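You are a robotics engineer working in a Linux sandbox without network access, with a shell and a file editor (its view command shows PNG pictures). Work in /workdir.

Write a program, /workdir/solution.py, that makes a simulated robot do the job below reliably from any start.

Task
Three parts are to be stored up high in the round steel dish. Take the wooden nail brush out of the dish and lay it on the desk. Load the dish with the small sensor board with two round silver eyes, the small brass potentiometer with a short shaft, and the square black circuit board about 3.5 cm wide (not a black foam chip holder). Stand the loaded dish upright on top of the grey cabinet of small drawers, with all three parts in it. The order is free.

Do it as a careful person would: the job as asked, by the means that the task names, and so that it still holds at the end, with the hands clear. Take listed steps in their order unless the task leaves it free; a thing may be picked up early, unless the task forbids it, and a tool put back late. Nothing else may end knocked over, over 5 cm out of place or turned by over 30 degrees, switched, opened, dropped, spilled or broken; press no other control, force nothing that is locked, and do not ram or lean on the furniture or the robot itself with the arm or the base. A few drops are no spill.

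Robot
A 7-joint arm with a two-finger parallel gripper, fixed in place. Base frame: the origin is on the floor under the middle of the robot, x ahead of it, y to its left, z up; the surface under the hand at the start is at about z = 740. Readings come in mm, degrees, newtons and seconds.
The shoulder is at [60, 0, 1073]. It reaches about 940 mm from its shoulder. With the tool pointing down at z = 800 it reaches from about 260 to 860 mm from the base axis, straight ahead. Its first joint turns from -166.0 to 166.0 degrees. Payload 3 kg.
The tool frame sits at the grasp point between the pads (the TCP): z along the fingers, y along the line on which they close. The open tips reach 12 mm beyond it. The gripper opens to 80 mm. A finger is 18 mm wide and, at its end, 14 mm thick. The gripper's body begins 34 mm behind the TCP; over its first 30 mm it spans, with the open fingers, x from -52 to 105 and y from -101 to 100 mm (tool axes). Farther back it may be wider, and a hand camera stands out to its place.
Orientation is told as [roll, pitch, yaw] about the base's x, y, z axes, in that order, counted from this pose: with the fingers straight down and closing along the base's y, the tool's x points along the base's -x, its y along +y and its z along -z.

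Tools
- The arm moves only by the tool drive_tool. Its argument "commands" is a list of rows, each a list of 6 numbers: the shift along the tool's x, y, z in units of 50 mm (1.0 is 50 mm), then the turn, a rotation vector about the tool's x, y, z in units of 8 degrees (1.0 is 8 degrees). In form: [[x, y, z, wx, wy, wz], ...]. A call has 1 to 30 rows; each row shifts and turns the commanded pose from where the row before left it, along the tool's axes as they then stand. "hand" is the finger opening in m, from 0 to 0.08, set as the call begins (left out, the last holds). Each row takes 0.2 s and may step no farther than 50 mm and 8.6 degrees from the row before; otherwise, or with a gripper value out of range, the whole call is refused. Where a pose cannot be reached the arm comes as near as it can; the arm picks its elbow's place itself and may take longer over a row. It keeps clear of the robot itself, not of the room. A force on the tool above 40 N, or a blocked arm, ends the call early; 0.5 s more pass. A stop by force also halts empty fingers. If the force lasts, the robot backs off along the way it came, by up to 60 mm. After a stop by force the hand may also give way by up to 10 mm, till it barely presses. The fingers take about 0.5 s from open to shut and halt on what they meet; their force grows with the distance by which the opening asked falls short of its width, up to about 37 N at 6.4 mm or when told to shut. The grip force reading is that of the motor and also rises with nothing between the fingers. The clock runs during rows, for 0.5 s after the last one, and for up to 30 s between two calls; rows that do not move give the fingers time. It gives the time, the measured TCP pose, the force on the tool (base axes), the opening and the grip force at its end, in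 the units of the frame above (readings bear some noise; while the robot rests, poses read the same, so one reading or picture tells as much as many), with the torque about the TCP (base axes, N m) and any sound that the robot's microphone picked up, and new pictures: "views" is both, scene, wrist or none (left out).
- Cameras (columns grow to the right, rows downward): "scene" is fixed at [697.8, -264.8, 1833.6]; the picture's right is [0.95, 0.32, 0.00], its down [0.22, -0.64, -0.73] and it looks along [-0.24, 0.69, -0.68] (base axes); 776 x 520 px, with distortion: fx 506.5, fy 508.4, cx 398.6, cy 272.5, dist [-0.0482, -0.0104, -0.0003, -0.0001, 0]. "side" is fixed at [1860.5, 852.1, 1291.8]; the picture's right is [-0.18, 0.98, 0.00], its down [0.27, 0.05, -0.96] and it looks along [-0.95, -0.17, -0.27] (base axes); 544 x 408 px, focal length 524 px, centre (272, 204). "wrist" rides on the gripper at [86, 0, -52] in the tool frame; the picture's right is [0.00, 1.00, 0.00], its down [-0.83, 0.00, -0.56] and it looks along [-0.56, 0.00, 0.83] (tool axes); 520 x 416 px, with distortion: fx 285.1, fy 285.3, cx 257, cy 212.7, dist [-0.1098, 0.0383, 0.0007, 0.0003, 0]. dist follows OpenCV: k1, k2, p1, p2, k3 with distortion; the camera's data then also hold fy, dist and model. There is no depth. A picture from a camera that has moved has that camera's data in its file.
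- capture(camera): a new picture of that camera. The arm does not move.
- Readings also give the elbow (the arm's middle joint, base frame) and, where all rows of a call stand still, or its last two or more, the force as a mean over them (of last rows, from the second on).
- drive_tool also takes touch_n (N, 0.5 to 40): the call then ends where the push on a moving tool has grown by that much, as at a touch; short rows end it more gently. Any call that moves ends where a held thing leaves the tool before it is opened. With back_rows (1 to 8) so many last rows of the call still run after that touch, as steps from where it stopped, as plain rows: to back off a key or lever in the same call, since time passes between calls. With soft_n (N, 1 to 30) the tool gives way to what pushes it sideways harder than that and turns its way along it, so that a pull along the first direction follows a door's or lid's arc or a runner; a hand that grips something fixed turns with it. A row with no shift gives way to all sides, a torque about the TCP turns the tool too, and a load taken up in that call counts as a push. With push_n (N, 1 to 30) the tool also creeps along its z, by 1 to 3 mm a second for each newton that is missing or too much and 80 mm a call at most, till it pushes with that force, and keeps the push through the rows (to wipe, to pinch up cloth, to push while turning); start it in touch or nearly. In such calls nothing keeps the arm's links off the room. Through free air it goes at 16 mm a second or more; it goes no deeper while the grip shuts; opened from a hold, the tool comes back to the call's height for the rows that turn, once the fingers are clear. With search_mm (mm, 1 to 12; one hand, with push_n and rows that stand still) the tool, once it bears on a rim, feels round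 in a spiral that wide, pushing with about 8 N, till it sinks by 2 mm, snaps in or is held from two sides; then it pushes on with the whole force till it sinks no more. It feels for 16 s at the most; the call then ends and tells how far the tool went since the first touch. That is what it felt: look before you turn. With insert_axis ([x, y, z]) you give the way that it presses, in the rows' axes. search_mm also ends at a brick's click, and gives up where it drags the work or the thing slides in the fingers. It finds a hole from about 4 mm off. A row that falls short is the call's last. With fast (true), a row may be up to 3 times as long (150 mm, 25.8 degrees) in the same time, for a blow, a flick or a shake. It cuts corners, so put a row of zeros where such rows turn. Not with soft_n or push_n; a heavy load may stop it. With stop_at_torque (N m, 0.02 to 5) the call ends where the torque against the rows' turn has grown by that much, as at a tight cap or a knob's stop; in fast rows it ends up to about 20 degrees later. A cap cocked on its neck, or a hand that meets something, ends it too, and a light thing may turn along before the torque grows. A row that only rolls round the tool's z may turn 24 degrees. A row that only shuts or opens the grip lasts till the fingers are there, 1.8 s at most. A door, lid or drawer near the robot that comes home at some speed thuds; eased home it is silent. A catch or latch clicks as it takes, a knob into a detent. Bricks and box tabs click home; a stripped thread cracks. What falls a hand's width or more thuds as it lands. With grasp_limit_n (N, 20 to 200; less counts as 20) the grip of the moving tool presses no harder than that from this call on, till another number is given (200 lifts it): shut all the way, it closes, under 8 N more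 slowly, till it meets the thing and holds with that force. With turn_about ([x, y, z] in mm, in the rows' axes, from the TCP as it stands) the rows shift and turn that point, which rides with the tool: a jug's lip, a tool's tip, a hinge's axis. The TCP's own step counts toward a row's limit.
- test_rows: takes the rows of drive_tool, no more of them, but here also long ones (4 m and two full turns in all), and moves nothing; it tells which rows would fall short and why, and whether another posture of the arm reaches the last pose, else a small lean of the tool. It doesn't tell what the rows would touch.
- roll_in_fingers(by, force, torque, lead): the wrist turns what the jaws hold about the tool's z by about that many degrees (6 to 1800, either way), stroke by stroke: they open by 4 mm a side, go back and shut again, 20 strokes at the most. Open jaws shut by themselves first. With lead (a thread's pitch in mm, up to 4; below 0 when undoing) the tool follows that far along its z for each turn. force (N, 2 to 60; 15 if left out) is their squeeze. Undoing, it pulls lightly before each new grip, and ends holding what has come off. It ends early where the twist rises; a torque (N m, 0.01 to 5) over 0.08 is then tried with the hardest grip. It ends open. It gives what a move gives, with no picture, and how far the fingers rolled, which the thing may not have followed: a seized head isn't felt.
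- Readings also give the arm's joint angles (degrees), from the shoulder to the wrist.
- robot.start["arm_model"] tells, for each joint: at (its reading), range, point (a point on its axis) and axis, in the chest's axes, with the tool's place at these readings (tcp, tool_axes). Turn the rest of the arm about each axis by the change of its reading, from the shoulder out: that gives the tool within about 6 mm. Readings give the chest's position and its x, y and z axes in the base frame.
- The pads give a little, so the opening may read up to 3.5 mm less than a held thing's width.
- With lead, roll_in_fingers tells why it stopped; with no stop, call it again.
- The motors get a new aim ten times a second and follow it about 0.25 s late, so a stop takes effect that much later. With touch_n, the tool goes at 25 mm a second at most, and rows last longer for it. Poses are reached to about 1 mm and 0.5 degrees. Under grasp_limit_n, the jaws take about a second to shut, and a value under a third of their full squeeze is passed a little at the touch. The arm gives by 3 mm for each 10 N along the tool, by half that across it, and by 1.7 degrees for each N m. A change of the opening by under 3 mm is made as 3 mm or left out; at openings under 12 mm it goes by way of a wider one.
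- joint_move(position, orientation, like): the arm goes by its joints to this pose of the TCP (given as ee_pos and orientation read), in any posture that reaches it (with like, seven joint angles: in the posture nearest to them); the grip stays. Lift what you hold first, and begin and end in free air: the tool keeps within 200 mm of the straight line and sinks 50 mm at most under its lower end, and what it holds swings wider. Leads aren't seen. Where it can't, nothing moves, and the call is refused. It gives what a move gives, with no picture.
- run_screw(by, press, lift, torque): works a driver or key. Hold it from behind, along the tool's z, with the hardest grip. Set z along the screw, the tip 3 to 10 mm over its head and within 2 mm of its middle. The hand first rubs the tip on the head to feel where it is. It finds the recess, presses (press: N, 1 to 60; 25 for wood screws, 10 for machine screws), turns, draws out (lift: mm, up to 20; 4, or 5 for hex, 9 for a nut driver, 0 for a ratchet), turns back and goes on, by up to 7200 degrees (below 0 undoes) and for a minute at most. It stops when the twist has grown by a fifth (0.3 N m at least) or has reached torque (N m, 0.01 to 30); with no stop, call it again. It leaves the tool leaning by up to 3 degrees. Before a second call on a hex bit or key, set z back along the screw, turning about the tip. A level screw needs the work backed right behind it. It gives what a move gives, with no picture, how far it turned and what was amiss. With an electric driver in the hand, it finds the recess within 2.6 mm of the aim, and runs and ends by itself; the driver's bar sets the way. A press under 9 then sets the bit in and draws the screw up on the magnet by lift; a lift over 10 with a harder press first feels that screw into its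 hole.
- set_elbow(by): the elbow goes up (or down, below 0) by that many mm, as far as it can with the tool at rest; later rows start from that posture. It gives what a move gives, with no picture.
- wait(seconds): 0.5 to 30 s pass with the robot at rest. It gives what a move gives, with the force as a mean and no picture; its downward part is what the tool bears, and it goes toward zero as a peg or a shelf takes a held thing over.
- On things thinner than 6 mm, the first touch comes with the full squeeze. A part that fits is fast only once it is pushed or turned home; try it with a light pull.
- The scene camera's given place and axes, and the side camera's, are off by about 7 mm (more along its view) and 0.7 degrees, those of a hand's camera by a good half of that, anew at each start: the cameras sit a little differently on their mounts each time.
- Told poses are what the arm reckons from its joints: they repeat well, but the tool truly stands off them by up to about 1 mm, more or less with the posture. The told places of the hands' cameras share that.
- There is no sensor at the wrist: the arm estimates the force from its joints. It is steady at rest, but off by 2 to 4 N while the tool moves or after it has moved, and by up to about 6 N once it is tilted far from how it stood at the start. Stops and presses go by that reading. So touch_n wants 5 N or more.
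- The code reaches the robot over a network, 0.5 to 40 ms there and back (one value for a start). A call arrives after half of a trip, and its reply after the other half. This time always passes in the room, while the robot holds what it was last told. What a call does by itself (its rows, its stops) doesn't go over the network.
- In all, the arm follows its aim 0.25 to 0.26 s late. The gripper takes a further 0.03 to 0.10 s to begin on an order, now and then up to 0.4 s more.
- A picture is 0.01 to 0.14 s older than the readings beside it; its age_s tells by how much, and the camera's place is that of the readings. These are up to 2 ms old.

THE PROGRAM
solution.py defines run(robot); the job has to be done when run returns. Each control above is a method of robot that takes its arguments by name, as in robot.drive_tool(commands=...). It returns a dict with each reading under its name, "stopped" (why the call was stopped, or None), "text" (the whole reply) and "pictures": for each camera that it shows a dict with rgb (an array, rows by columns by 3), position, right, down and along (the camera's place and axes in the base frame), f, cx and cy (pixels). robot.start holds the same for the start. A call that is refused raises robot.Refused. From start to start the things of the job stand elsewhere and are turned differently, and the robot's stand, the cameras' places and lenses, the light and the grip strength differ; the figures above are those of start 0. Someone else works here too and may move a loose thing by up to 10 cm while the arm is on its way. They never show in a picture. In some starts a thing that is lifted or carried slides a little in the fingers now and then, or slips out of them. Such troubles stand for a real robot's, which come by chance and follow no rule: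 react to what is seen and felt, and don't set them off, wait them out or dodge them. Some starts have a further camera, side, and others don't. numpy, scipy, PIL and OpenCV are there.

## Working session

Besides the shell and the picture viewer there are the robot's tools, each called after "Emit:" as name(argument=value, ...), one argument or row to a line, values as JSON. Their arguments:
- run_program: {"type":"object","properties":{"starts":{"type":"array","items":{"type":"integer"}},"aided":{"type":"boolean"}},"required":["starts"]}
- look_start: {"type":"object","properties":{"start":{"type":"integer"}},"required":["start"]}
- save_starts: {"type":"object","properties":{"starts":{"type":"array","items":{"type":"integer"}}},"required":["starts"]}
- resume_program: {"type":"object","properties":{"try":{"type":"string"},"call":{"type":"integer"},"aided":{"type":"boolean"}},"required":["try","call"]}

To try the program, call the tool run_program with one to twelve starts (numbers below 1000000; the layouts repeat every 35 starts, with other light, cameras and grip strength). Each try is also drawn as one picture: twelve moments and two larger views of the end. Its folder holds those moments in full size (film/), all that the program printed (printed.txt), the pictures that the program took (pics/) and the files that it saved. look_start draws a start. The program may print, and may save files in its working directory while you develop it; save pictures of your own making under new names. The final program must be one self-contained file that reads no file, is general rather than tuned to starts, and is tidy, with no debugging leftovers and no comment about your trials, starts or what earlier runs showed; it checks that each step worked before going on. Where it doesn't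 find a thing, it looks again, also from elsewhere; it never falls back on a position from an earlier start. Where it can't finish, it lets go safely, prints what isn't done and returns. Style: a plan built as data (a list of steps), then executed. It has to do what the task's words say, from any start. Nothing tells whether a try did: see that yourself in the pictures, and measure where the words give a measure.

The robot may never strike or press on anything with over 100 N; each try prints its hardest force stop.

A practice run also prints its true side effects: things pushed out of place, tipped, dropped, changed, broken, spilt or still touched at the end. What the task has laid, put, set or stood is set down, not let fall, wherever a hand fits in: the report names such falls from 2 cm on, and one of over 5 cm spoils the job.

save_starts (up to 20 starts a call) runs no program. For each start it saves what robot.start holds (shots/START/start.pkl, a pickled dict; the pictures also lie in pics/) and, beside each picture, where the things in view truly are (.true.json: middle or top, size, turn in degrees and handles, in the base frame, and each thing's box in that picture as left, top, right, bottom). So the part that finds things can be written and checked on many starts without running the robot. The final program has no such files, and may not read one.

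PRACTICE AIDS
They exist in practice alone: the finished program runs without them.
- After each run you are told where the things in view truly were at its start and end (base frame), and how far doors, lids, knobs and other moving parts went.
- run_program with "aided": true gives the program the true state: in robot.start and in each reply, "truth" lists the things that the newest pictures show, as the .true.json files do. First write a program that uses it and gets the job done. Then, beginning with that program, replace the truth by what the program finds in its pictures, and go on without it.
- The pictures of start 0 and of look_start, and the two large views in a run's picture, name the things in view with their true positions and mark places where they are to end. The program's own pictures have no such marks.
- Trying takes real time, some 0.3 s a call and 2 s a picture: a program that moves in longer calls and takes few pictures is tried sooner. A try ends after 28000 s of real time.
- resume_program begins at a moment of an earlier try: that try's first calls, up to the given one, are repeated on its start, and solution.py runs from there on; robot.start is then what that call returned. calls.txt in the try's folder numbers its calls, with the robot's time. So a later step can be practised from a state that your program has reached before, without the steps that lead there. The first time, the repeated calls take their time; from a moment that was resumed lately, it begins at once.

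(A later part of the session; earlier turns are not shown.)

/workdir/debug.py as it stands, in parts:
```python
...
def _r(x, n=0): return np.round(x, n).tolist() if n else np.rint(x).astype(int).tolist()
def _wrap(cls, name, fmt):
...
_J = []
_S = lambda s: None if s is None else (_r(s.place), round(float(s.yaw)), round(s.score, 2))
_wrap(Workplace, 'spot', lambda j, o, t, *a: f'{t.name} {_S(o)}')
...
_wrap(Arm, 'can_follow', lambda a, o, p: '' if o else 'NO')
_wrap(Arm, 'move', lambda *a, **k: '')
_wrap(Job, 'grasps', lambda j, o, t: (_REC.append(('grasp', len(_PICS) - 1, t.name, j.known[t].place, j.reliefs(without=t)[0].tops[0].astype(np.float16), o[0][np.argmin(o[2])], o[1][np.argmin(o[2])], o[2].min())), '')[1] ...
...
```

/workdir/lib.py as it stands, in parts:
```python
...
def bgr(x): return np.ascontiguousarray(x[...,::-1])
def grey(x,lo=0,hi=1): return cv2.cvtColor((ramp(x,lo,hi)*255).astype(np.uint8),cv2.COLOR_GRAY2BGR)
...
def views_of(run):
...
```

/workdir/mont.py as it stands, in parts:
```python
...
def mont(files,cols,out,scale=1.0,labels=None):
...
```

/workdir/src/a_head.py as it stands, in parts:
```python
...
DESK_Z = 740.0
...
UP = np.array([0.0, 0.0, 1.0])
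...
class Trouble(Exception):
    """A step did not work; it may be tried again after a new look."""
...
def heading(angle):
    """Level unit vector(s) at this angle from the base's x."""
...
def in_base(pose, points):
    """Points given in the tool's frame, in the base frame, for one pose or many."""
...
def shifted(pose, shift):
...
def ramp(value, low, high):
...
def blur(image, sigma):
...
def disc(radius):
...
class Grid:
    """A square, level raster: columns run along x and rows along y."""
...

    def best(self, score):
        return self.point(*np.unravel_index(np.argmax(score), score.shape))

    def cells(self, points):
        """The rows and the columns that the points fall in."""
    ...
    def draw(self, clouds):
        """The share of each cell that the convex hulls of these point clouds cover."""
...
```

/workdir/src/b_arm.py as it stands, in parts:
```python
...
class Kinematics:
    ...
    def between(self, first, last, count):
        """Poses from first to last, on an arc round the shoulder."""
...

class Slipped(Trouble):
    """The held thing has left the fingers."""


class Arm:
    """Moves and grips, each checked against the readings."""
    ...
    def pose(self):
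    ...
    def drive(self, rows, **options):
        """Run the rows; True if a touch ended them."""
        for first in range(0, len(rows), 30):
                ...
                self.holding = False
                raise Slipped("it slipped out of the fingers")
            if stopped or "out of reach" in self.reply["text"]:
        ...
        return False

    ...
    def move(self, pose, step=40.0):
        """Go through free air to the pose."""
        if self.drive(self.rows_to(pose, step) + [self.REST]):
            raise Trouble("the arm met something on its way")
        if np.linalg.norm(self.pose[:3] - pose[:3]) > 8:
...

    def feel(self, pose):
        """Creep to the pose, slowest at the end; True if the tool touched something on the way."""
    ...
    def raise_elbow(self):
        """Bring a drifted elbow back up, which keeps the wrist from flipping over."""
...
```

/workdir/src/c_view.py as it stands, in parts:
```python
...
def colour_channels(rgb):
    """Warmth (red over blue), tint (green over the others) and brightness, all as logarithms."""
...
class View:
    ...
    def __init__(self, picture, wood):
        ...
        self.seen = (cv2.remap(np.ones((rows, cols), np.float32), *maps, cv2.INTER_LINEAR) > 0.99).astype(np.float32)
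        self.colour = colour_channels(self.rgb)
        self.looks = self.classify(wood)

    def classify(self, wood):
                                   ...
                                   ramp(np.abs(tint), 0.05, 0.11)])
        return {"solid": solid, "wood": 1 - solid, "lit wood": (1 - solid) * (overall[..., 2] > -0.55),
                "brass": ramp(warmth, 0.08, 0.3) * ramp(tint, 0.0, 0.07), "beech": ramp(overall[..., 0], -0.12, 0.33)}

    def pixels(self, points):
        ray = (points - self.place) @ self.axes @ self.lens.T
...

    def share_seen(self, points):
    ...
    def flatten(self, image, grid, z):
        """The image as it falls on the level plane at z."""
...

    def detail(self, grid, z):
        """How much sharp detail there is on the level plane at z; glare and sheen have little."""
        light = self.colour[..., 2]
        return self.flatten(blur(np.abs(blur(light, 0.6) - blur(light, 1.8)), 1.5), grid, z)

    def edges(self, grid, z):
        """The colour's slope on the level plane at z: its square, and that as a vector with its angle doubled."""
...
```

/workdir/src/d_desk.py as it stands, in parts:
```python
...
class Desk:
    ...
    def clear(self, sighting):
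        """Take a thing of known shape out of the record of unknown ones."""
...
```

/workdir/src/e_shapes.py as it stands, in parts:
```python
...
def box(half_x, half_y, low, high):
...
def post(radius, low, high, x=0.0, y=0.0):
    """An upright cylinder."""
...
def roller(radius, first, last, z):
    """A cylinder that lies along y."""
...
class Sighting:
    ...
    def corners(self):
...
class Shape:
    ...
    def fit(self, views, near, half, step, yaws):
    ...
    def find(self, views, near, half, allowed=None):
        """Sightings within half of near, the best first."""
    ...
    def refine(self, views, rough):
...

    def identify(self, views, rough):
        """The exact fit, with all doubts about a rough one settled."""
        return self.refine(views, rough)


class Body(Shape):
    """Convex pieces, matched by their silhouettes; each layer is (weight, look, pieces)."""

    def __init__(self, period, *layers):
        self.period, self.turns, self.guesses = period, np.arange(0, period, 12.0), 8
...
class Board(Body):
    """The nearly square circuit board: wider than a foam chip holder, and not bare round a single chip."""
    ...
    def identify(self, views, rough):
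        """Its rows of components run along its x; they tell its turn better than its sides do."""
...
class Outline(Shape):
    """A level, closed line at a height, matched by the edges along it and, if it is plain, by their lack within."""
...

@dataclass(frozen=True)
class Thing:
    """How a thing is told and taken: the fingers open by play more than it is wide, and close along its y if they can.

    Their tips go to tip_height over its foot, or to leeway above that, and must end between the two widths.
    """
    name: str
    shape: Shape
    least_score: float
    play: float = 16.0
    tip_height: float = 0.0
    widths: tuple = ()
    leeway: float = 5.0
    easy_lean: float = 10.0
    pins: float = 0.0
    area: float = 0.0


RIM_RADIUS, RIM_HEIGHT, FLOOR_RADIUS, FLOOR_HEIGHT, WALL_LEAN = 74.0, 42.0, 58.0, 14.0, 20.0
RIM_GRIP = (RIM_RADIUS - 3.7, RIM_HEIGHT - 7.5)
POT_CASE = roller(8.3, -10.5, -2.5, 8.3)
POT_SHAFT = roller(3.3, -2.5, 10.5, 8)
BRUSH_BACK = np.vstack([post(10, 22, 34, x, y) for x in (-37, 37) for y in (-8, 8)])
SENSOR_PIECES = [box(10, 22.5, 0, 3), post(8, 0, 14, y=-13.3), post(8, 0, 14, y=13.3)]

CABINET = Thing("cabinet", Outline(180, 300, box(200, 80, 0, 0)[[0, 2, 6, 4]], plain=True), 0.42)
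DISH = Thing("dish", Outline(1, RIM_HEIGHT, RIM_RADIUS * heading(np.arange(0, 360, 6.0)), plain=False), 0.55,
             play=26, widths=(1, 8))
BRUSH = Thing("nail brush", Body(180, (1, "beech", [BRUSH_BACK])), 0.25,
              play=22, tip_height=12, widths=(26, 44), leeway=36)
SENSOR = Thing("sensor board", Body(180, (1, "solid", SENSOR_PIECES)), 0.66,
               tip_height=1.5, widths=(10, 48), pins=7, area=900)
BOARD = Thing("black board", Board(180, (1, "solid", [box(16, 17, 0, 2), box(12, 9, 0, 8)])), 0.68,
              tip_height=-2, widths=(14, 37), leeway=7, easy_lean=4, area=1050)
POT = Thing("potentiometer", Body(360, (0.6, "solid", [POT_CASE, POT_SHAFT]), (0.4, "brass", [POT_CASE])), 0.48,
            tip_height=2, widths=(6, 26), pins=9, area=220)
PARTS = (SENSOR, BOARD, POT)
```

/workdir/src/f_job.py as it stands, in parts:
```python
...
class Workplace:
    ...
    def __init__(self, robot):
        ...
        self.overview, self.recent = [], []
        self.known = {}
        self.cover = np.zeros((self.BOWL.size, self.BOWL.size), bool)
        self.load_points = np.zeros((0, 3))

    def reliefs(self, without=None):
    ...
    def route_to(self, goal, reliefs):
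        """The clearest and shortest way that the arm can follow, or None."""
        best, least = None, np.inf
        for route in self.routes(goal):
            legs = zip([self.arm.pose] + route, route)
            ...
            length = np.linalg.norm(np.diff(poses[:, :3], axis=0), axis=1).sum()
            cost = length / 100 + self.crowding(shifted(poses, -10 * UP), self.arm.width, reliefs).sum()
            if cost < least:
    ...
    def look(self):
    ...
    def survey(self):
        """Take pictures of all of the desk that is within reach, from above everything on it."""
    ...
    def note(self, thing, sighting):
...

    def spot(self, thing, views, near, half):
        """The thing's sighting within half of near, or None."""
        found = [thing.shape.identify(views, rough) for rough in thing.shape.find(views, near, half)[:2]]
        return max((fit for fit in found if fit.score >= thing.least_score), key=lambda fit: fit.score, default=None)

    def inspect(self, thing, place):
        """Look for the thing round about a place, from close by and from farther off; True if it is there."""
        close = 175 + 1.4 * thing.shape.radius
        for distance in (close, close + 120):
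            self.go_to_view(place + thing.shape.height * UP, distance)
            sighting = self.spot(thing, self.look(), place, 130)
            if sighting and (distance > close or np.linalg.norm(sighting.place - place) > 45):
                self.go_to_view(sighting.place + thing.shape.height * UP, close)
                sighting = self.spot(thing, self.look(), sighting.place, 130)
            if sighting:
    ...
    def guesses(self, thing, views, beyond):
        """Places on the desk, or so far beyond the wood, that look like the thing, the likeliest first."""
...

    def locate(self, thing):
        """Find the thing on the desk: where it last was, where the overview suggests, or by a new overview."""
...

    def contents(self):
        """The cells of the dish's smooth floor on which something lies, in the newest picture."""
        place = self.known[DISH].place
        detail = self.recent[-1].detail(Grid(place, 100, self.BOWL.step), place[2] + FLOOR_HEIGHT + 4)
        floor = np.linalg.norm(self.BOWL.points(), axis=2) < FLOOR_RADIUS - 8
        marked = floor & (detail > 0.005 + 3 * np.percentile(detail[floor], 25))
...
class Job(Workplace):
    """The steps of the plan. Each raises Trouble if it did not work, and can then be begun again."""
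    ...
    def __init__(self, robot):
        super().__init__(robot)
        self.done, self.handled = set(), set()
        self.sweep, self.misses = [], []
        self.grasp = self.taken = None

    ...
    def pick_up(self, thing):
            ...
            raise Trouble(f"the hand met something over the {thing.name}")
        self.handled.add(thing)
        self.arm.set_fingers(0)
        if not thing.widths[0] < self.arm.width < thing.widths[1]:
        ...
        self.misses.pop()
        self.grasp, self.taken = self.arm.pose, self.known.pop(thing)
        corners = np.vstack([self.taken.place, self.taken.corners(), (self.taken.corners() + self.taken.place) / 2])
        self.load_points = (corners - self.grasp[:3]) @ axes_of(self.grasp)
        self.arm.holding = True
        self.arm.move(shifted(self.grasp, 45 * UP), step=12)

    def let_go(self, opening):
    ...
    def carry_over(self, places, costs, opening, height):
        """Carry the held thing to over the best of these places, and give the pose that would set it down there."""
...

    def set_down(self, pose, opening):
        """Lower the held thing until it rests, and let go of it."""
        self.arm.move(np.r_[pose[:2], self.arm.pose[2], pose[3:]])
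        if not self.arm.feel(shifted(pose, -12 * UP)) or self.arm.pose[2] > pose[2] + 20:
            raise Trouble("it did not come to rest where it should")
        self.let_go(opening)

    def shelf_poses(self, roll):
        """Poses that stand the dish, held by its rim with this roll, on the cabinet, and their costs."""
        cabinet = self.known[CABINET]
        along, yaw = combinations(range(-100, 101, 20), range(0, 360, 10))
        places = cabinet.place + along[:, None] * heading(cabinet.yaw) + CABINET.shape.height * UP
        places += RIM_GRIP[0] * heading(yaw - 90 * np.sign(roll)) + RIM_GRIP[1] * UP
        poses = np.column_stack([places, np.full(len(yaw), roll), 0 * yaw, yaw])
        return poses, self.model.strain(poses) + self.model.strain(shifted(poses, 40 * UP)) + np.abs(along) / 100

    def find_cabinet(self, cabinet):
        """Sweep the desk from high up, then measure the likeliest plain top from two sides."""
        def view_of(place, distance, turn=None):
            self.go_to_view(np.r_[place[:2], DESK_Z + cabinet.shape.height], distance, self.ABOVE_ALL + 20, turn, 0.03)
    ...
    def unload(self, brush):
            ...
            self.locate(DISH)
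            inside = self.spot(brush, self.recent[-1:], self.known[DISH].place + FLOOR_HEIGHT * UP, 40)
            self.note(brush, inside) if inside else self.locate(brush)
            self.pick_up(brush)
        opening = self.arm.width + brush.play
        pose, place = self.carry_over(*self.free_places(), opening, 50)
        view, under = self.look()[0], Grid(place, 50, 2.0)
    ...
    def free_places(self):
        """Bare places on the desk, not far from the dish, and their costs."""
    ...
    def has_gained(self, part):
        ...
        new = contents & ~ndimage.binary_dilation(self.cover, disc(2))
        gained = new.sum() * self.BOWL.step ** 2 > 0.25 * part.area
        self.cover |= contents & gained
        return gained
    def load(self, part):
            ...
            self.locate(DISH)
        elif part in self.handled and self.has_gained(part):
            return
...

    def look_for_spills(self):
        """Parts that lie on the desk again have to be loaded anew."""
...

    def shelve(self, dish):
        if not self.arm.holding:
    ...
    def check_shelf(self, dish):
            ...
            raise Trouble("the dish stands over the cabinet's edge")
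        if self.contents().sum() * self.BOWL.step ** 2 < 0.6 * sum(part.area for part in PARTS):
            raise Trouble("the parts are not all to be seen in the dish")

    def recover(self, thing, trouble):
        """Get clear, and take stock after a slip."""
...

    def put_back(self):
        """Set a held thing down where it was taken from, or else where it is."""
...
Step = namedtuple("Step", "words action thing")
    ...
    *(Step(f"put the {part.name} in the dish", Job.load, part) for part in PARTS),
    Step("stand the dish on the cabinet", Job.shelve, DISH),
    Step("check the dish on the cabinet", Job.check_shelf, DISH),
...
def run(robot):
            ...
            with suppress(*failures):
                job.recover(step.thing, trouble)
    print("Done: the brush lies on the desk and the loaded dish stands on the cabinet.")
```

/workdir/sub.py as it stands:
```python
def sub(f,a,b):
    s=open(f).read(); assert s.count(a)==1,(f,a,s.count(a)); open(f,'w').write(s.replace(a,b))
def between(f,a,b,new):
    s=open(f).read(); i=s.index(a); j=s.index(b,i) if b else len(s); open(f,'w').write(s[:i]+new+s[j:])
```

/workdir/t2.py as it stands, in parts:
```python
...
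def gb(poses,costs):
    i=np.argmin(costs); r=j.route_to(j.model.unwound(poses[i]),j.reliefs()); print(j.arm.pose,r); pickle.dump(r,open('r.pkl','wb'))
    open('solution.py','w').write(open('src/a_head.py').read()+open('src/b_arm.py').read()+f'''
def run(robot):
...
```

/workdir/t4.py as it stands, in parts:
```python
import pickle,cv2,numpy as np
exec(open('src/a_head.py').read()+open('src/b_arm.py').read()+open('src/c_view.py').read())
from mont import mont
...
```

View /workdir/v/a.png

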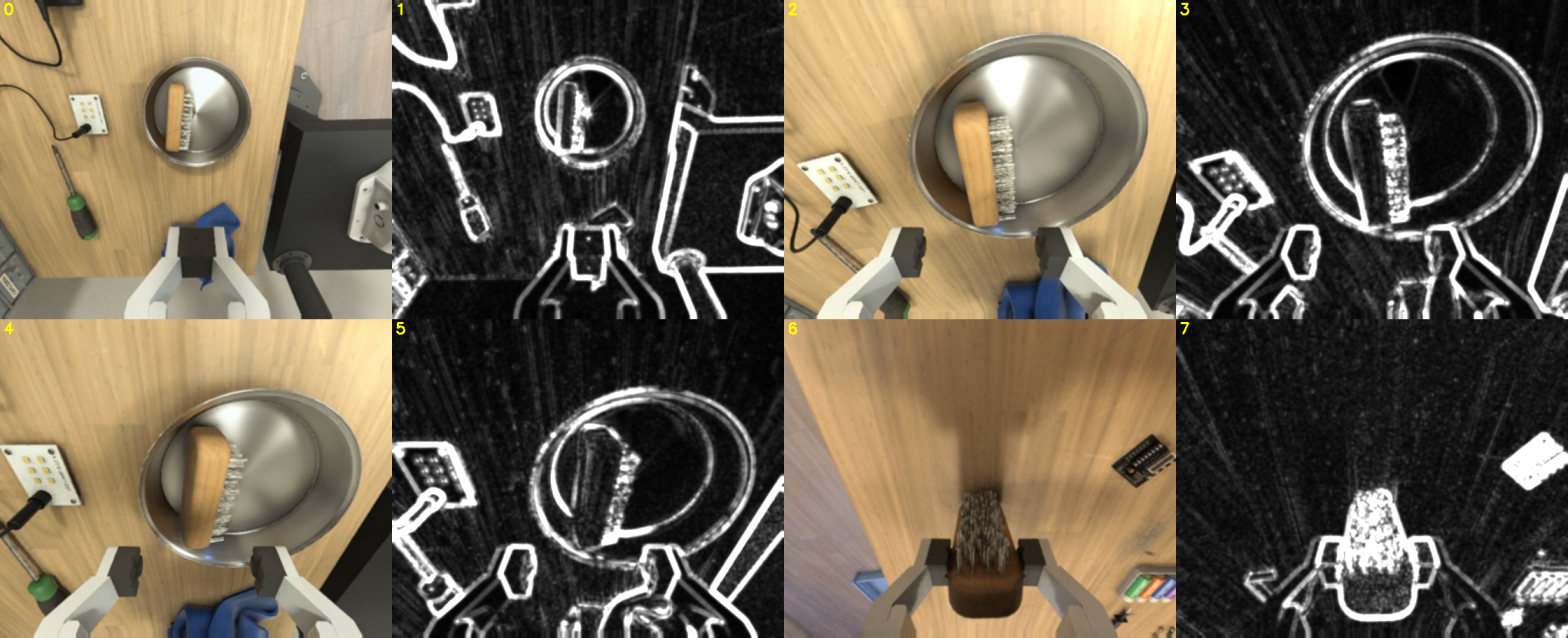

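```bash
cd /workdir && cp -r src src_019 && cat > e1.py <<'EOF'
from sub import *
C,E,F,B='src/c_view.py','src/e_shapes.py','src/f_job.py','src/b_arm.py'
# ---- looks
sub(C,'''        self.colour = colour_channels(self.rgb)
''','''        self.colour = colour_channels(self.rgb)
        self.detail = blur(np.abs(blur(self.colour[..., 2], 0.6) - blur(self.colour[..., 2], 1.8)), 1.5)
''')
between(C,'''        return {"solid": solid''','''    def pixels''','''        beech = ramp(overall[..., 0], -0.12, 0.33) * (1 - ramp(np.abs(overall[..., 1]), 0.07, 0.13))
        return {"solid": solid, "wood": 1 - solid, "lit wood": (1 - solid) * (overall[..., 2] > -0.55),
                "brass": ramp(warmth, 0.08, 0.3) * ramp(tint, 0.0, 0.07), "beech": beech,
                "beech or bristle": np.maximum(beech, ramp(self.detail, 0.015, 0.05))}

''')
between(C,'''    def detail(self''','''    def edges''','')
sub(F,'''        detail = self.recent[-1].detail(Grid(place, 100, self.BOWL.step), place[2] + FLOOR_HEIGHT + 4)
''','''        detail = view.flatten(view.detail, Grid(place, 100, self.BOWL.step), place[2] + FLOOR_HEIGHT + 4)
''')
sub(F,'''        place = self.known[DISH].place
        detail''','''        place, view = self.known[DISH].place, self.recent[-1]
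        detail''')
EOF
python e1.py && cat > t10.py <<'EOF'
from lib import *
import json
WH=Body(180,(1,'beech or bristle',[np.vstack([post(10,6,34,x,y) for x in (-37,37) for y in (-7,7)])]))
import re
for run in sorted(glob.glob('runs/01[679]_*')):
    n=run[5:]; d,vs=views_of(n); last=None; out=[]
    for l in open(run+'/log.txt'):
        m=re.search(r'picture #(\d+)',l)
        if m: last=int(m[1])
        m=re.search(r'(spot|confirm) nail brush .*\(\[(-?\d+), (-?\d+), (\d+)\], (-?\d+), ([\d.]+)\)',l)
        if m:
            p=np.array([float(m[i]) for i in (2,3,4)]); v=[vs[last]]
            a=BRUSH.shape.refine(v,BRUSH.shape.fit(v,p,14,2.0,BRUSH.shape.turns)); b=WH.refine(v,WH.fit(v,p,20,2.0,WH.turns))
            out.append(f'#{last}{"d" if p[2]>745 else ""} {m[6]}>{a.score:.2f}|{b.score:.2f}@{np.linalg.norm(b.place-a.place):.0f}')
    print(n[4:],' '.join(out))
EOF
python t10.py
```

```text
start11 #12d 0.49>0.49|0.34@5 #13d 0.45>0.45|0.27@12 #15 0.38>0.38|0.27@1
start13 #12d 0.41>0.41|0.27@14 #13d 0.65>0.65|0.49@0 #15 0.34>0.34|0.33@1
start16 #12d 0.38>0.38|0.32@5 #13d 0.65>0.65|0.50@2 #15 0.34>0.34|0.32@1
start24 #12d 0.48>0.48|0.30@5 #13d 0.47>0.48|0.27@12 #15 0.42>0.41|0.32@1
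start32 #16d 0.48>0.48|0.29@14 #17d 0.72>0.72|0.47@2 #19 0.4>0.40|0.35@0 #20 0.36>0.36|0.33@2 #22 0.37>0.37|0.32@3
start4 #12d 0.32>0.32|0.26@13 #13d 0.55>0.55|0.41@4 #15 0.53>0.52|0.35@5
start7 #12d 0.54>0.54|0.31@14 #13d 0.65>0.65|0.42@8 #15 0.58>0.58|0.47@1
start36 #15d 0.38>0.38|0.27@14 #16d 0.65>0.64|0.47@2 #18 0.35>0.35|0.32@1
start40 #12d 0.42>0.42|0.29@5 #13d 0.4>0.39|0.24@15 #15 0.35>0.35|0.22@21
start41 #12d 0.35>0.35|0.25@6 #13d 0.57>0.58|0.41@4 #15 0.56>0.58|0.38@5
start44 #12d 0.42>0.42|0.26@15 #13d 0.54>0.54|0.38@4 #15 0.57>0.56|0.37@6
start45 
start47 #12d 0.39>0.39|0.26@7 #13d 0.39>0.40|0.26@14 #15 0.32>0.32|0.22@23Traceback (most recent call last):
  File "/workdir/t10.py", line 6, in <module>
    n=run[5:]; d,vs=views_of(n); last=None; out=[]
                    ~~~~~~~~^^^
  File "/workdir/lib.py", line 25, in views_of
    v=View(pic,d['wood']); v.place=v.place+v.axes@d['mount']; v.pose=pose
  File "<string>", line 301, in __init__
  File "<string>", line 305, in classify
TypeError: unsupported operand type(s) for -: 'float' and 'NoneType'
```

```bash
cd /workdir && cat > t11.py <<'EOF'
from lib import *
d,vs=views_of('019_start55'); d2,v2=views_of('019_start58')
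L=[]
for v in (vs[14],vs[15],v2[12],v2[15]):
    light=v.colour[...,2]
    fine=blur(np.abs(blur(light,0.5)-blur(light,1.1)),1.2)
    op=cv2.morphologyEx(fine,cv2.MORPH_OPEN,disc(4))
    op2=cv2.morphologyEx(v.detail,cv2.MORPH_OPEN,disc(5))
    c=lambda x:x[40:300,120:420]
    L+=[c(bgr(v.rgb)),c(grey(op,0.0,0.02)),c(grey(op2,0,0.04)),c(grey(v.looks['beech']))]
mont(L,4,'v/a.png',0.9)
EOF
python t11.py
```

```text
(no output)
```

View /workdir/v/a.png

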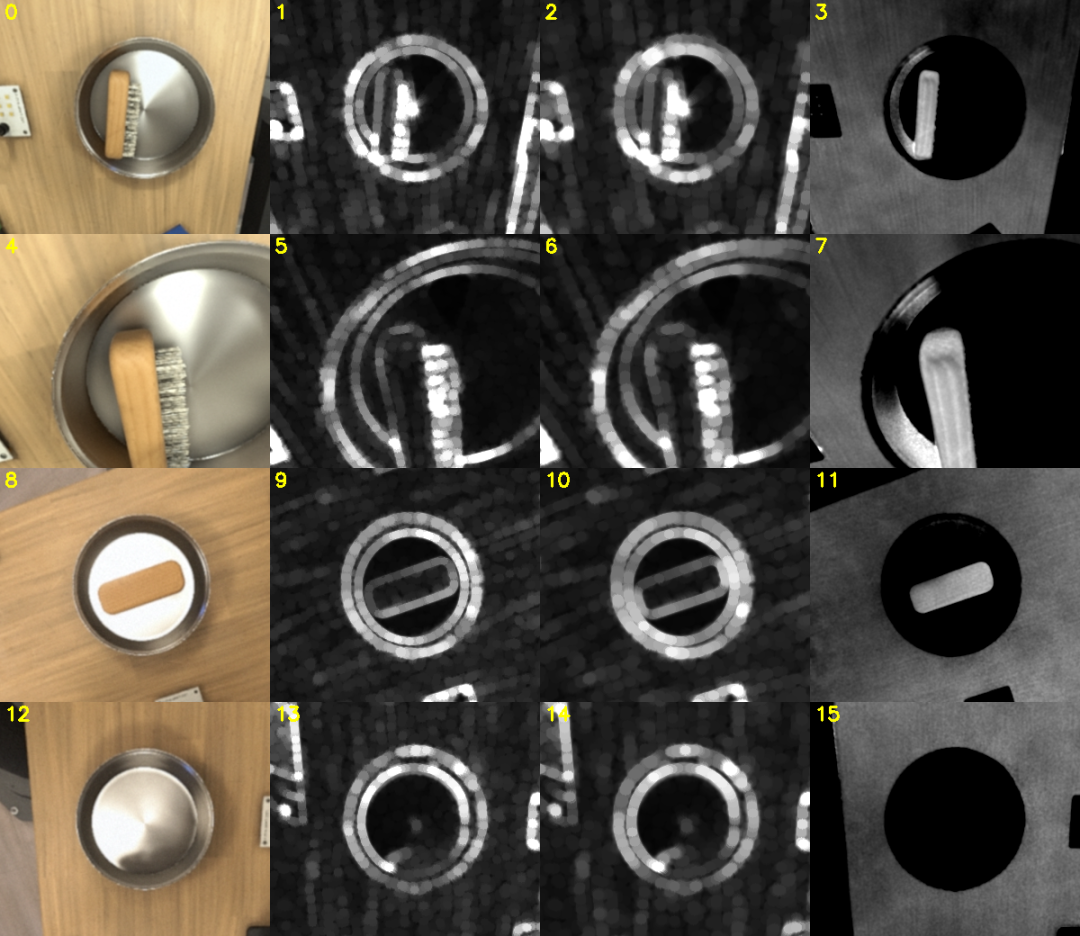

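```bash
cd /workdir && cat > e2.py <<'EOF'
from sub import *
C,E,F,B='src/c_view.py','src/e_shapes.py','src/f_job.py','src/b_arm.py'
between(C,'''        beech = ramp(overall''','''    def pixels''','''        return {"solid": solid, "wood": 1 - solid, "lit wood": (1 - solid) * (overall[..., 2] > -0.55),
                "brass": ramp(warmth, 0.08, 0.3) * ramp(tint, 0.0, 0.07), "rough": ramp(self.detail, 0.012, 0.045),
                "beech": ramp(overall[..., 0], -0.12, 0.33) * (1 - ramp(np.abs(overall[..., 1]), 0.07, 0.13))}

''')
sub(C,'''        self.detail = blur(np.abs(blur(self.colour[..., 2], 0.6) - blur(self.colour[..., 2], 1.8)), 1.5)
''','''        light = self.colour[..., 2]
        self.detail = blur(np.abs(blur(light, 0.6) - blur(light, 1.8)), 1.5)
''')
between(E,'''@dataclass(frozen=True)
class Thing''',None,'''@dataclass(frozen=True)
class Thing:
    """How a thing is told and taken.

    It has to fit its shape with least_score; after a fall it may look like one of the fallen shapes instead.
    The fingers close along its y if they can, leaning by no more than easy_lean. They open by play more than it is
    wide, and by pins more on each side where they close along its x. Their tips go to tip_height over its foot, or
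    to leeway above that, and must end between the two widths. It is lifted by lift, and carried so that it could
    hang lower by sag. Lying flat, it covers area.
    """
    name: str
    shape: Shape
    least_score: float
    fallen: tuple = ()
    play: float = 16.0
    pins: float = 0.0
    easy_lean: float = 10.0
    tip_height: float = 0.0
    leeway: float = 5.0
    widths: tuple = ()
    sag: float = 10.0
    area: float = 0.0


RIM_RADIUS, RIM_HEIGHT, FLOOR_RADIUS, FLOOR_HEIGHT, WALL_LEAN = 74.0, 42.0, 58.0, 14.0, 20.0
RIM_GRIP = (RIM_RADIUS - 3.7, RIM_HEIGHT - 7.5)
BRUSH_UPRIGHT = Body(180, (1, "beech", [np.vstack([post(10, 22, 34, x, y) for x in (-37, 37) for y in (-8, 8)])]))
BRUSH_ON_SIDE = Body(360, (0.6, "beech", [box(45, 8, 6, 35) - (0, 9, 0)]),
                     (0.4, "rough", [box(39, 8, 8, 32) + (0, 9, 0)]))
BRUSH_ON_BACK = Body(180, (0.8, "rough", [box(40, 15, 18, 34)]))
SENSOR_BODY = Body(180, (1, "solid", [box(10, 22.5, 0, 3), post(8, 0, 14, y=-13.3), post(8, 0, 14, y=13.3)]))
BOARD_LAYER = (1, "solid", [box(16, 17, 0, 2), box(12, 9, 0, 8)])
POT_PIECES = [roller(8.3, -10.5, -2.5, 8.3), roller(3.3, -2.5, 10.5, 8)]

CABINET = Thing("cabinet", Outline(180, 300, box(200, 80, 0, 0)[[0, 2, 6, 4]], plain=True), 0.42)
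DISH = Thing("dish", Outline(1, RIM_HEIGHT, RIM_RADIUS * heading(np.arange(0, 360, 6.0)), plain=False), 0.55,
             play=26, widths=(1, 8))
BRUSH = Thing("nail brush", BRUSH_UPRIGHT, 0.25, (BRUSH_ON_SIDE, BRUSH_ON_BACK),
              play=22, tip_height=12, leeway=15, widths=(24, 44), sag=65)
SENSOR = Thing("sensor board", SENSOR_BODY, 0.66, (SENSOR_BODY,),
               pins=7, tip_height=1.5, widths=(10, 48), area=900)
BOARD = Thing("black board", Board(180, BOARD_LAYER), 0.68, (Body(180, BOARD_LAYER),),
              easy_lean=4, tip_height=-5, leeway=10, widths=(14, 37), area=1050)
POT = Thing("potentiometer", Body(360, (0.6, "solid", POT_PIECES), (0.4, "brass", POT_PIECES[:1])), 0.48,
            (Body(360, (1, "solid", POT_PIECES)),), pins=9, tip_height=2, widths=(6, 26), area=220)
PARTS = (SENSOR, BOARD, POT)
''')
EOF
python e2.py && cat > t10.py <<'EOF'
from lib import *
import re,sys
for run in sorted(glob.glob('runs/'+sys.argv[1])):
    n=run[5:]; d,vs=views_of(n); last=None; out=[]
    for l in open(run+'/log.txt'):
        m=re.search(r'picture #(\d+)',l)
        if m: last=int(m[1])
        m=re.search(r'(spot|confirm) nail brush .*\(\[(-?\d+), (-?\d+), (\d+)\], (-?\d+), ([\d.]+)\)',l)
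        if m:
            p=np.array([float(m[i]) for i in (2,3,4)]); v=[vs[last]]
            f=[S.refine(v,S.fit(v,p,20,2.0,S.turns)) for S in (BRUSH.shape,)+BRUSH.fallen]
            out.append(f'#{last}{"d" if p[2]>745 else ""} {m[6]}>'+'/'.join(f'{a.score*100:.0f}' for a in f))
    print(n[4:],' '.join(out))
EOF
python t10.py '019_*'; grep -h "feel" runs/01[5-9]*/log.txt | grep -E "w 5[78]" | awk '{print $3,$7,$11}' | sort | uniq -c | sort -k2 | tail -12
```

```text
start44 #12d 0.42>42/23/12 #13d 0.53>53/16/7 #15 0.56>55/17/10
start45 #12d 0.4>40/24/12 #13d 0.66>67/22/5 #15 0.35>35/11/3
start49 #12d 0.35>35/22/12 #13d 0.42>42/16/13 #15 0.34>36/11/7 #16 0.32>33/12/7 #18 0.35>35/13/7
start52 #12d 0.31>31/21/10 #13d 0.39>39/17/15 #15 0.38>38/13/6
start53 #12d 0.45>45/25/12 #13d 0.49>50/17/10 #15 0.38>38/13/5
start54 #12d 0.39>39/24/12 #13d 0.39>39/16/13 #15 0.36>36/10/7
start55 #12d 0.32>32/19/9 #13d 0.63>63/22/5 #14d 0.34>38/45/38 #15d 0.37>37/47/25 #16d 0.27>27/43/27 #17d 0.36>36/42/18 #19 0.3>30/38/26
start56 #12d 0.45>45/25/13 #13d 0.62>63/16/7 #15 0.47>45/13/7
start57 #12d 0.27>27/19/8 #13d 0.61>61/22/5 #15 0.35>35/12/2
start58 #12d 0.49>49/26/13 #13d 0.49>48/19/13 #19 0.26>11/14/29 #20 0.29>10/16/31 #21 0.24>20/20/34
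      1 False 778.5] 778.0]
      1 False 778.7] 778.0]
      1 False 778.7] 779.4]
      1 False 778.9] 779.4]
      1 False 779.0] 779.4]
      1 False 779.2] 778.0]
      1 False 779.2] 779.9]
      1 False 779.3] 778.0]
      2 False 779.8] 779.4]
      1 False 780.7] 779.4]
      1 False 781.1] 779.9]
      1 True 794.3] 778.0]
```

```bash
cd /workdir && cat > e3.py <<'EOF'
from sub import *
C,E,F,B='src/c_view.py','src/e_shapes.py','src/f_job.py','src/b_arm.py'
sub(E,'''    to leeway above that, and must end between the two widths. It is lifted by lift, and carried so that it could
    hang lower by sag. Lying flat, it covers area.
''','''    to leeway above that, and must end between the two widths. It is carried so high that it could hang lower by
    sag. Lying flat, it covers area.
''')
sub(E,'leeway=15, widths=(24, 44)','leeway=12, widths=(24, 44)')
sub(E,'BRUSH_UPRIGHT, 0.25,','BRUSH_UPRIGHT, 0.21,')
sub(E,'''PARTS = (SENSOR, BOARD, POT)
''','''PARTS = (SENSOR, BOARD, POT)
FALLEN_SCORE = 0.33
''')
sub(E,'''    def identify(self, views, rough):
        """The exact fit, with all doubts about a rough one settled."""
        return self.refine(views, rough)
''','''    def identify(self, views, rough):
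        """The exact fit, with all doubts about a rough one settled."""
        return self.refine(views, rough)

    def search(self, views, near, half, least_score, allowed=None):
        """Exact fits within half of near that are good enough."""
        found = [self.identify(views, rough) for rough in self.find(views, near, half, allowed)[:2]]
        return [fit for fit in found if fit.score >= least_score]
''')
# ---- arm
sub(B,'''class Slipped(Trouble):
    """The held thing has left the fingers."""


''','')
sub(B,'raise Slipped(','raise Trouble(')
# ---- workplace
sub(F,'''        self.known = {}
''','''        self.known, self.bare_before = {}, {}
''')
sub(F,'''        self.load_points = np.zeros((0, 3))
''','''        self.carried, self.load_points = None, np.zeros((0, 3))
''')
sub(F,'''        best, least = None, np.inf
''','''        best, least, sag = None, np.inf, self.carried.sag if self.arm.holding else 10
''')
sub(F,'shifted(poses, -10 * UP)','shifted(poses, -sag * UP)')
between(F,'''    def spot(self''','''    def inspect''','''    def spot(self, thing, views, near, half):
        """The thing's sighting within half of near, or None.

        Once handled it may lie any way up, in the dish or where the desk was bare before.
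        """
        found = thing.shape.search(views, near, half, thing.least_score)
        if thing in self.bare_before:
            taken = self.grid.draw([other.corners() for key, other in self.known.items() if key is not thing])
            bare = self.bare_before[thing] & (cv2.dilate(taken, disc(3)) == 0) | (near[2] > DESK_Z)
            for shape in thing.fallen:
                found += shape.search(views, near, half, FALLEN_SCORE, lambda points: bare[self.grid.cells(points)])
        return max(found, key=lambda fit: fit.score + 0.05 * (fit.shape is thing.shape), default=None)

''')
between(F,'''    def locate(self''','''    def contents''','''    def follow_guesses(self, thing):
        return any(self.inspect(thing, place) for place in self.guesses(thing, self.overview, 12))

    def locate(self, thing):
        """Find the thing on the desk: where it last was, where the overview suggests, or by a new overview."""
        if thing in self.known and self.inspect(thing, np.r_[self.known[thing].place[:2], DESK_Z]):
            return
        if thing not in self.known and self.follow_guesses(thing):
            return
        self.survey()
        if not self.follow_guesses(thing):
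            raise Trouble(f"the {thing.name} is not to be seen")

    def confirm(self, thing):
        """A last look from where the hand is; gives how far the thing lies from where it was expected."""
        before, views = self.known[thing], self.look()
        rough = before.shape.fit(views, before.place, 26, 2.0, before.yaw + np.arange(-18, 19, 6.0))
        now, least = before.shape.refine(views, rough), 0.8 * min(thing.least_score, before.score)
        share = views[0].share_seen(now.corners() + RIM_HEIGHT * UP) if thing is DISH else 1
        if now.score < least * max(share, 0.35) or np.linalg.norm(now.place - before.place) > 15:
            raise Trouble(f"the {thing.name} is no longer where it was")
        self.note(thing, now)
        return now.place - before.place

''')
# ---- job
sub(F,'''        self.done, self.handled = set(), set()
        self.sweep, self.misses = [], []
''','''        self.done, self.sweep, self.misses = set(), [], []
''')
sub(F,'''        self.handled.add(thing)
''','''        self.bare_before[thing] = self.desk.empty[0].copy()
''')
sub(F,'''        self.grasp, self.taken = self.arm.pose, self.known.pop(thing)
''','''        self.carried, self.grasp, self.taken = thing, self.arm.pose, self.known.pop(thing)
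''')
sub(F,'''        self.arm.move(shifted(self.grasp, 45 * UP), step=12)
''','''        self.arm.move(shifted(self.grasp, (35 + thing.sag) * UP), step=12)
''')
between(F,'''    def set_down(self''','''    def shelf_poses''','''    def set_down(self, pose, opening):
        """Lower the held thing until it rests, and let go of it."""
        self.arm.move(np.r_[pose[:2], self.arm.pose[2], pose[3:]])
        touched = self.arm.feel(shifted(pose, -12 * UP))
        early = self.arm.pose[2] > pose[2] + 20
        if early and self.carried is BRUSH:
            self.lay_over()
            self.let_go(opening)
        if early or not touched:
            raise Trouble("it did not come to rest where it should")
        self.let_go(opening)
        self.carried = None

    def lay_over(self):
        """Draw the hand along under a light push, so that what hangs from it turns flat about its lower end."""
        self.arm.move(shifted(self.arm.pose, 8 * UP + 40 * heading(self.arm.pose[5])))
        self.arm.drive([Arm.REST] * 4 + [[0.08, 0, 0, 0, 0, 0]] * 18 + [Arm.REST] * 8, push_n=10)

''')
sub(F,'''            inside = self.spot(brush, self.recent[-1:], self.known[DISH].place + FLOOR_HEIGHT * UP, 40)
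''','''            floor = self.known[DISH].place + FLOOR_HEIGHT * UP
            inside = self.area(self.contents()) > 150 and self.spot(brush, self.recent[-1:], floor, 40)
''')
sub(F,'''self.carry_over(*self.free_places(), opening, 50)''','''self.carry_over(*self.free_places(), opening, 15 + brush.sag)''')
sub(F,'''        gained = new.sum() * self.BOWL.step ** 2 > 0.25 * part.area
''','''        gained = self.BOWL.area(new) > 0.25 * part.area
''')
sub(F,'self.area(self.contents())','self.BOWL.area(self.contents())')
sub(F,'self.contents().sum() * self.BOWL.step ** 2 <','self.BOWL.area(self.contents()) <')
sub('src/a_head.py','''    def best(self, score):''','''    def area(self, cells):
        return cells.sum() * self.step ** 2

    def best(self, score):''')
sub(F,'elif part in self.handled and','elif part in self.bare_before and')
between(F,'''    def look_for_spills''','''    def shelve''','''    def look_for_spills(self, dish):
        """If the dish has slipped, parts that lie on the desk again have to be loaded anew."""
        if dish not in self.bare_before:
            return
        self.locate(dish)
        self.cover = self.contents()
        self.survey()
        for part in PARTS:
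            self.bare_before[part] = self.bare_before[dish]
            if self.inspect(part, self.known[dish].place) or self.follow_guesses(part):
                self.done.discard((Job.load, part))

''')
between(F,'''    def recover(self''','''    def put_back''','''    def recover(self):
        """Note where a lost thing is to be looked for, and get clear."""
        if self.carried and not self.arm.holding:
            below = np.r_[in_base(self.arm.pose, self.load_points)[0, :2], DESK_Z]
            self.known[self.carried] = replace(self.taken, place=below)
            self.done.discard((Job.look_for_spills, self.carried))
            self.carried = None
        self.arm.raise_elbow()
        self.arm.move(shifted(self.arm.pose, 30 * UP))

''')
sub(F,'''    Step("stand the dish''','''    Step("see that nothing is spilt", Job.look_for_spills, DISH),
    Step("stand the dish''')
sub(F,'job.recover(step.thing, trouble)','job.recover()')
EOF
python e3.py && ./mk.sh debug.py && cat t9.py | head -30
```

```text
1216 solution.py
# false positives of the part finders over all logged close views
from lib import *
from tab import truth
import os,sys
NAMES={SENSOR:'distance sensor',BOARD:'stepper driver board',POT:'brass potentiometer'}
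def go(tag,s,vs,desk):
    T=truth(s%35); D=T['electronics desk']; R=turn_z(D['yaw']); c=np.array(D['top'])
    for i,v in enumerate(vs):
        ray=v.axes[:,2]; dist=(740-v.place[2])/ray[2]; p=v.place+dist*ray
        if not 170<dist<400 or ray[2]>-0.8: continue
        desk.carve(v)
        for th,n in NAMES.items():
            for r in th.shape.find([v],p,130)[:2]:
                f=th.shape.identify([v],r)
                if f.score>th.least_score-0.06 and np.linalg.norm(f.place[:2]-T[n]['centre'][:2])>15:
                    print(tag,i,th.name,round(f.score,2),int(dist),((f.place-c)@R)[:2].round(),flush=True)
for s in range(int(sys.argv[1]),35,2):
    if os.path.exists(f'runs/007_start{s}/data.pkl'): d,vs,_=load(s); go(f'007_{s}',s,vs,d['desk'])
```

```bash
cd /workdir && cat > e4.py <<'EOF'
from sub import *
C,E,F,B='src/c_view.py','src/e_shapes.py','src/f_job.py','src/b_arm.py'
between(E,'SENSOR_BODY = ','POT_PIECES','''SENSOR_PIECES = [box(10, 22.5, 0, 3), post(8, 0, 14, y=-13.3), post(8, 0, 14, y=13.3)]
BOARD_PIECES = [box(16, 17, 0, 2), box(12, 9, 0, 8)]
''')
between(E,'SENSOR = Thing','PARTS = ','''SENSOR = Thing("sensor board", Body(180, (1, "solid", SENSOR_PIECES)), 0.66,
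               (Body(180, (0.65, "solid", SENSOR_PIECES)),), pins=7, tip_height=1.5, widths=(10, 48), area=900)
BOARD = Thing("black board", Board(180, (1, "solid", BOARD_PIECES)), 0.68,
              (Body(180, (0.6, "solid", BOARD_PIECES)),), easy_lean=4, tip_height=-5, leeway=10, widths=(14, 37),
              area=1050)
POT = Thing("potentiometer", Body(360, (0.6, "solid", POT_PIECES), (0.4, "brass", POT_PIECES[:1])), 0.48,
            (Body(360, (0.6, "solid", POT_PIECES)),), pins=9, tip_height=2, widths=(6, 26), area=220)
''')
sub(F,'fit.score + 0.05 * (fit.shape is thing.shape)','fit.score')
sub(F,'''                self.done.discard((Job.load, part))
''','''                self.done.discard((Job.load, part))
                raise Trouble(f"the {part.name} lies on the desk again")
''')
sub('debug.py',"_S = lambda s: None if s is None else (_r(s.place), round(float(s.yaw)), round(s.score, 2))","_S = lambda s: None if s is None else (_r(s.place), round(float(s.yaw)), round(s.score, 2)) + tuple(f'F{i}' for t in (BRUSH,) + PARTS for i, f in enumerate(t.fallen) if f is s.shape)")
sub('debug.py',"_wrap(Arm, 'move'","_wrap(Job, 'lay_over', lambda j, o: f'{_r(j.arm.pose)} F {j.arm.reply[\"ft_force\"]} w {j.arm.width}')\n_wrap(Arm, 'move'")
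EOF
python e4.py && ./mk.sh debug.py
```

```text
1219 solution.py
```

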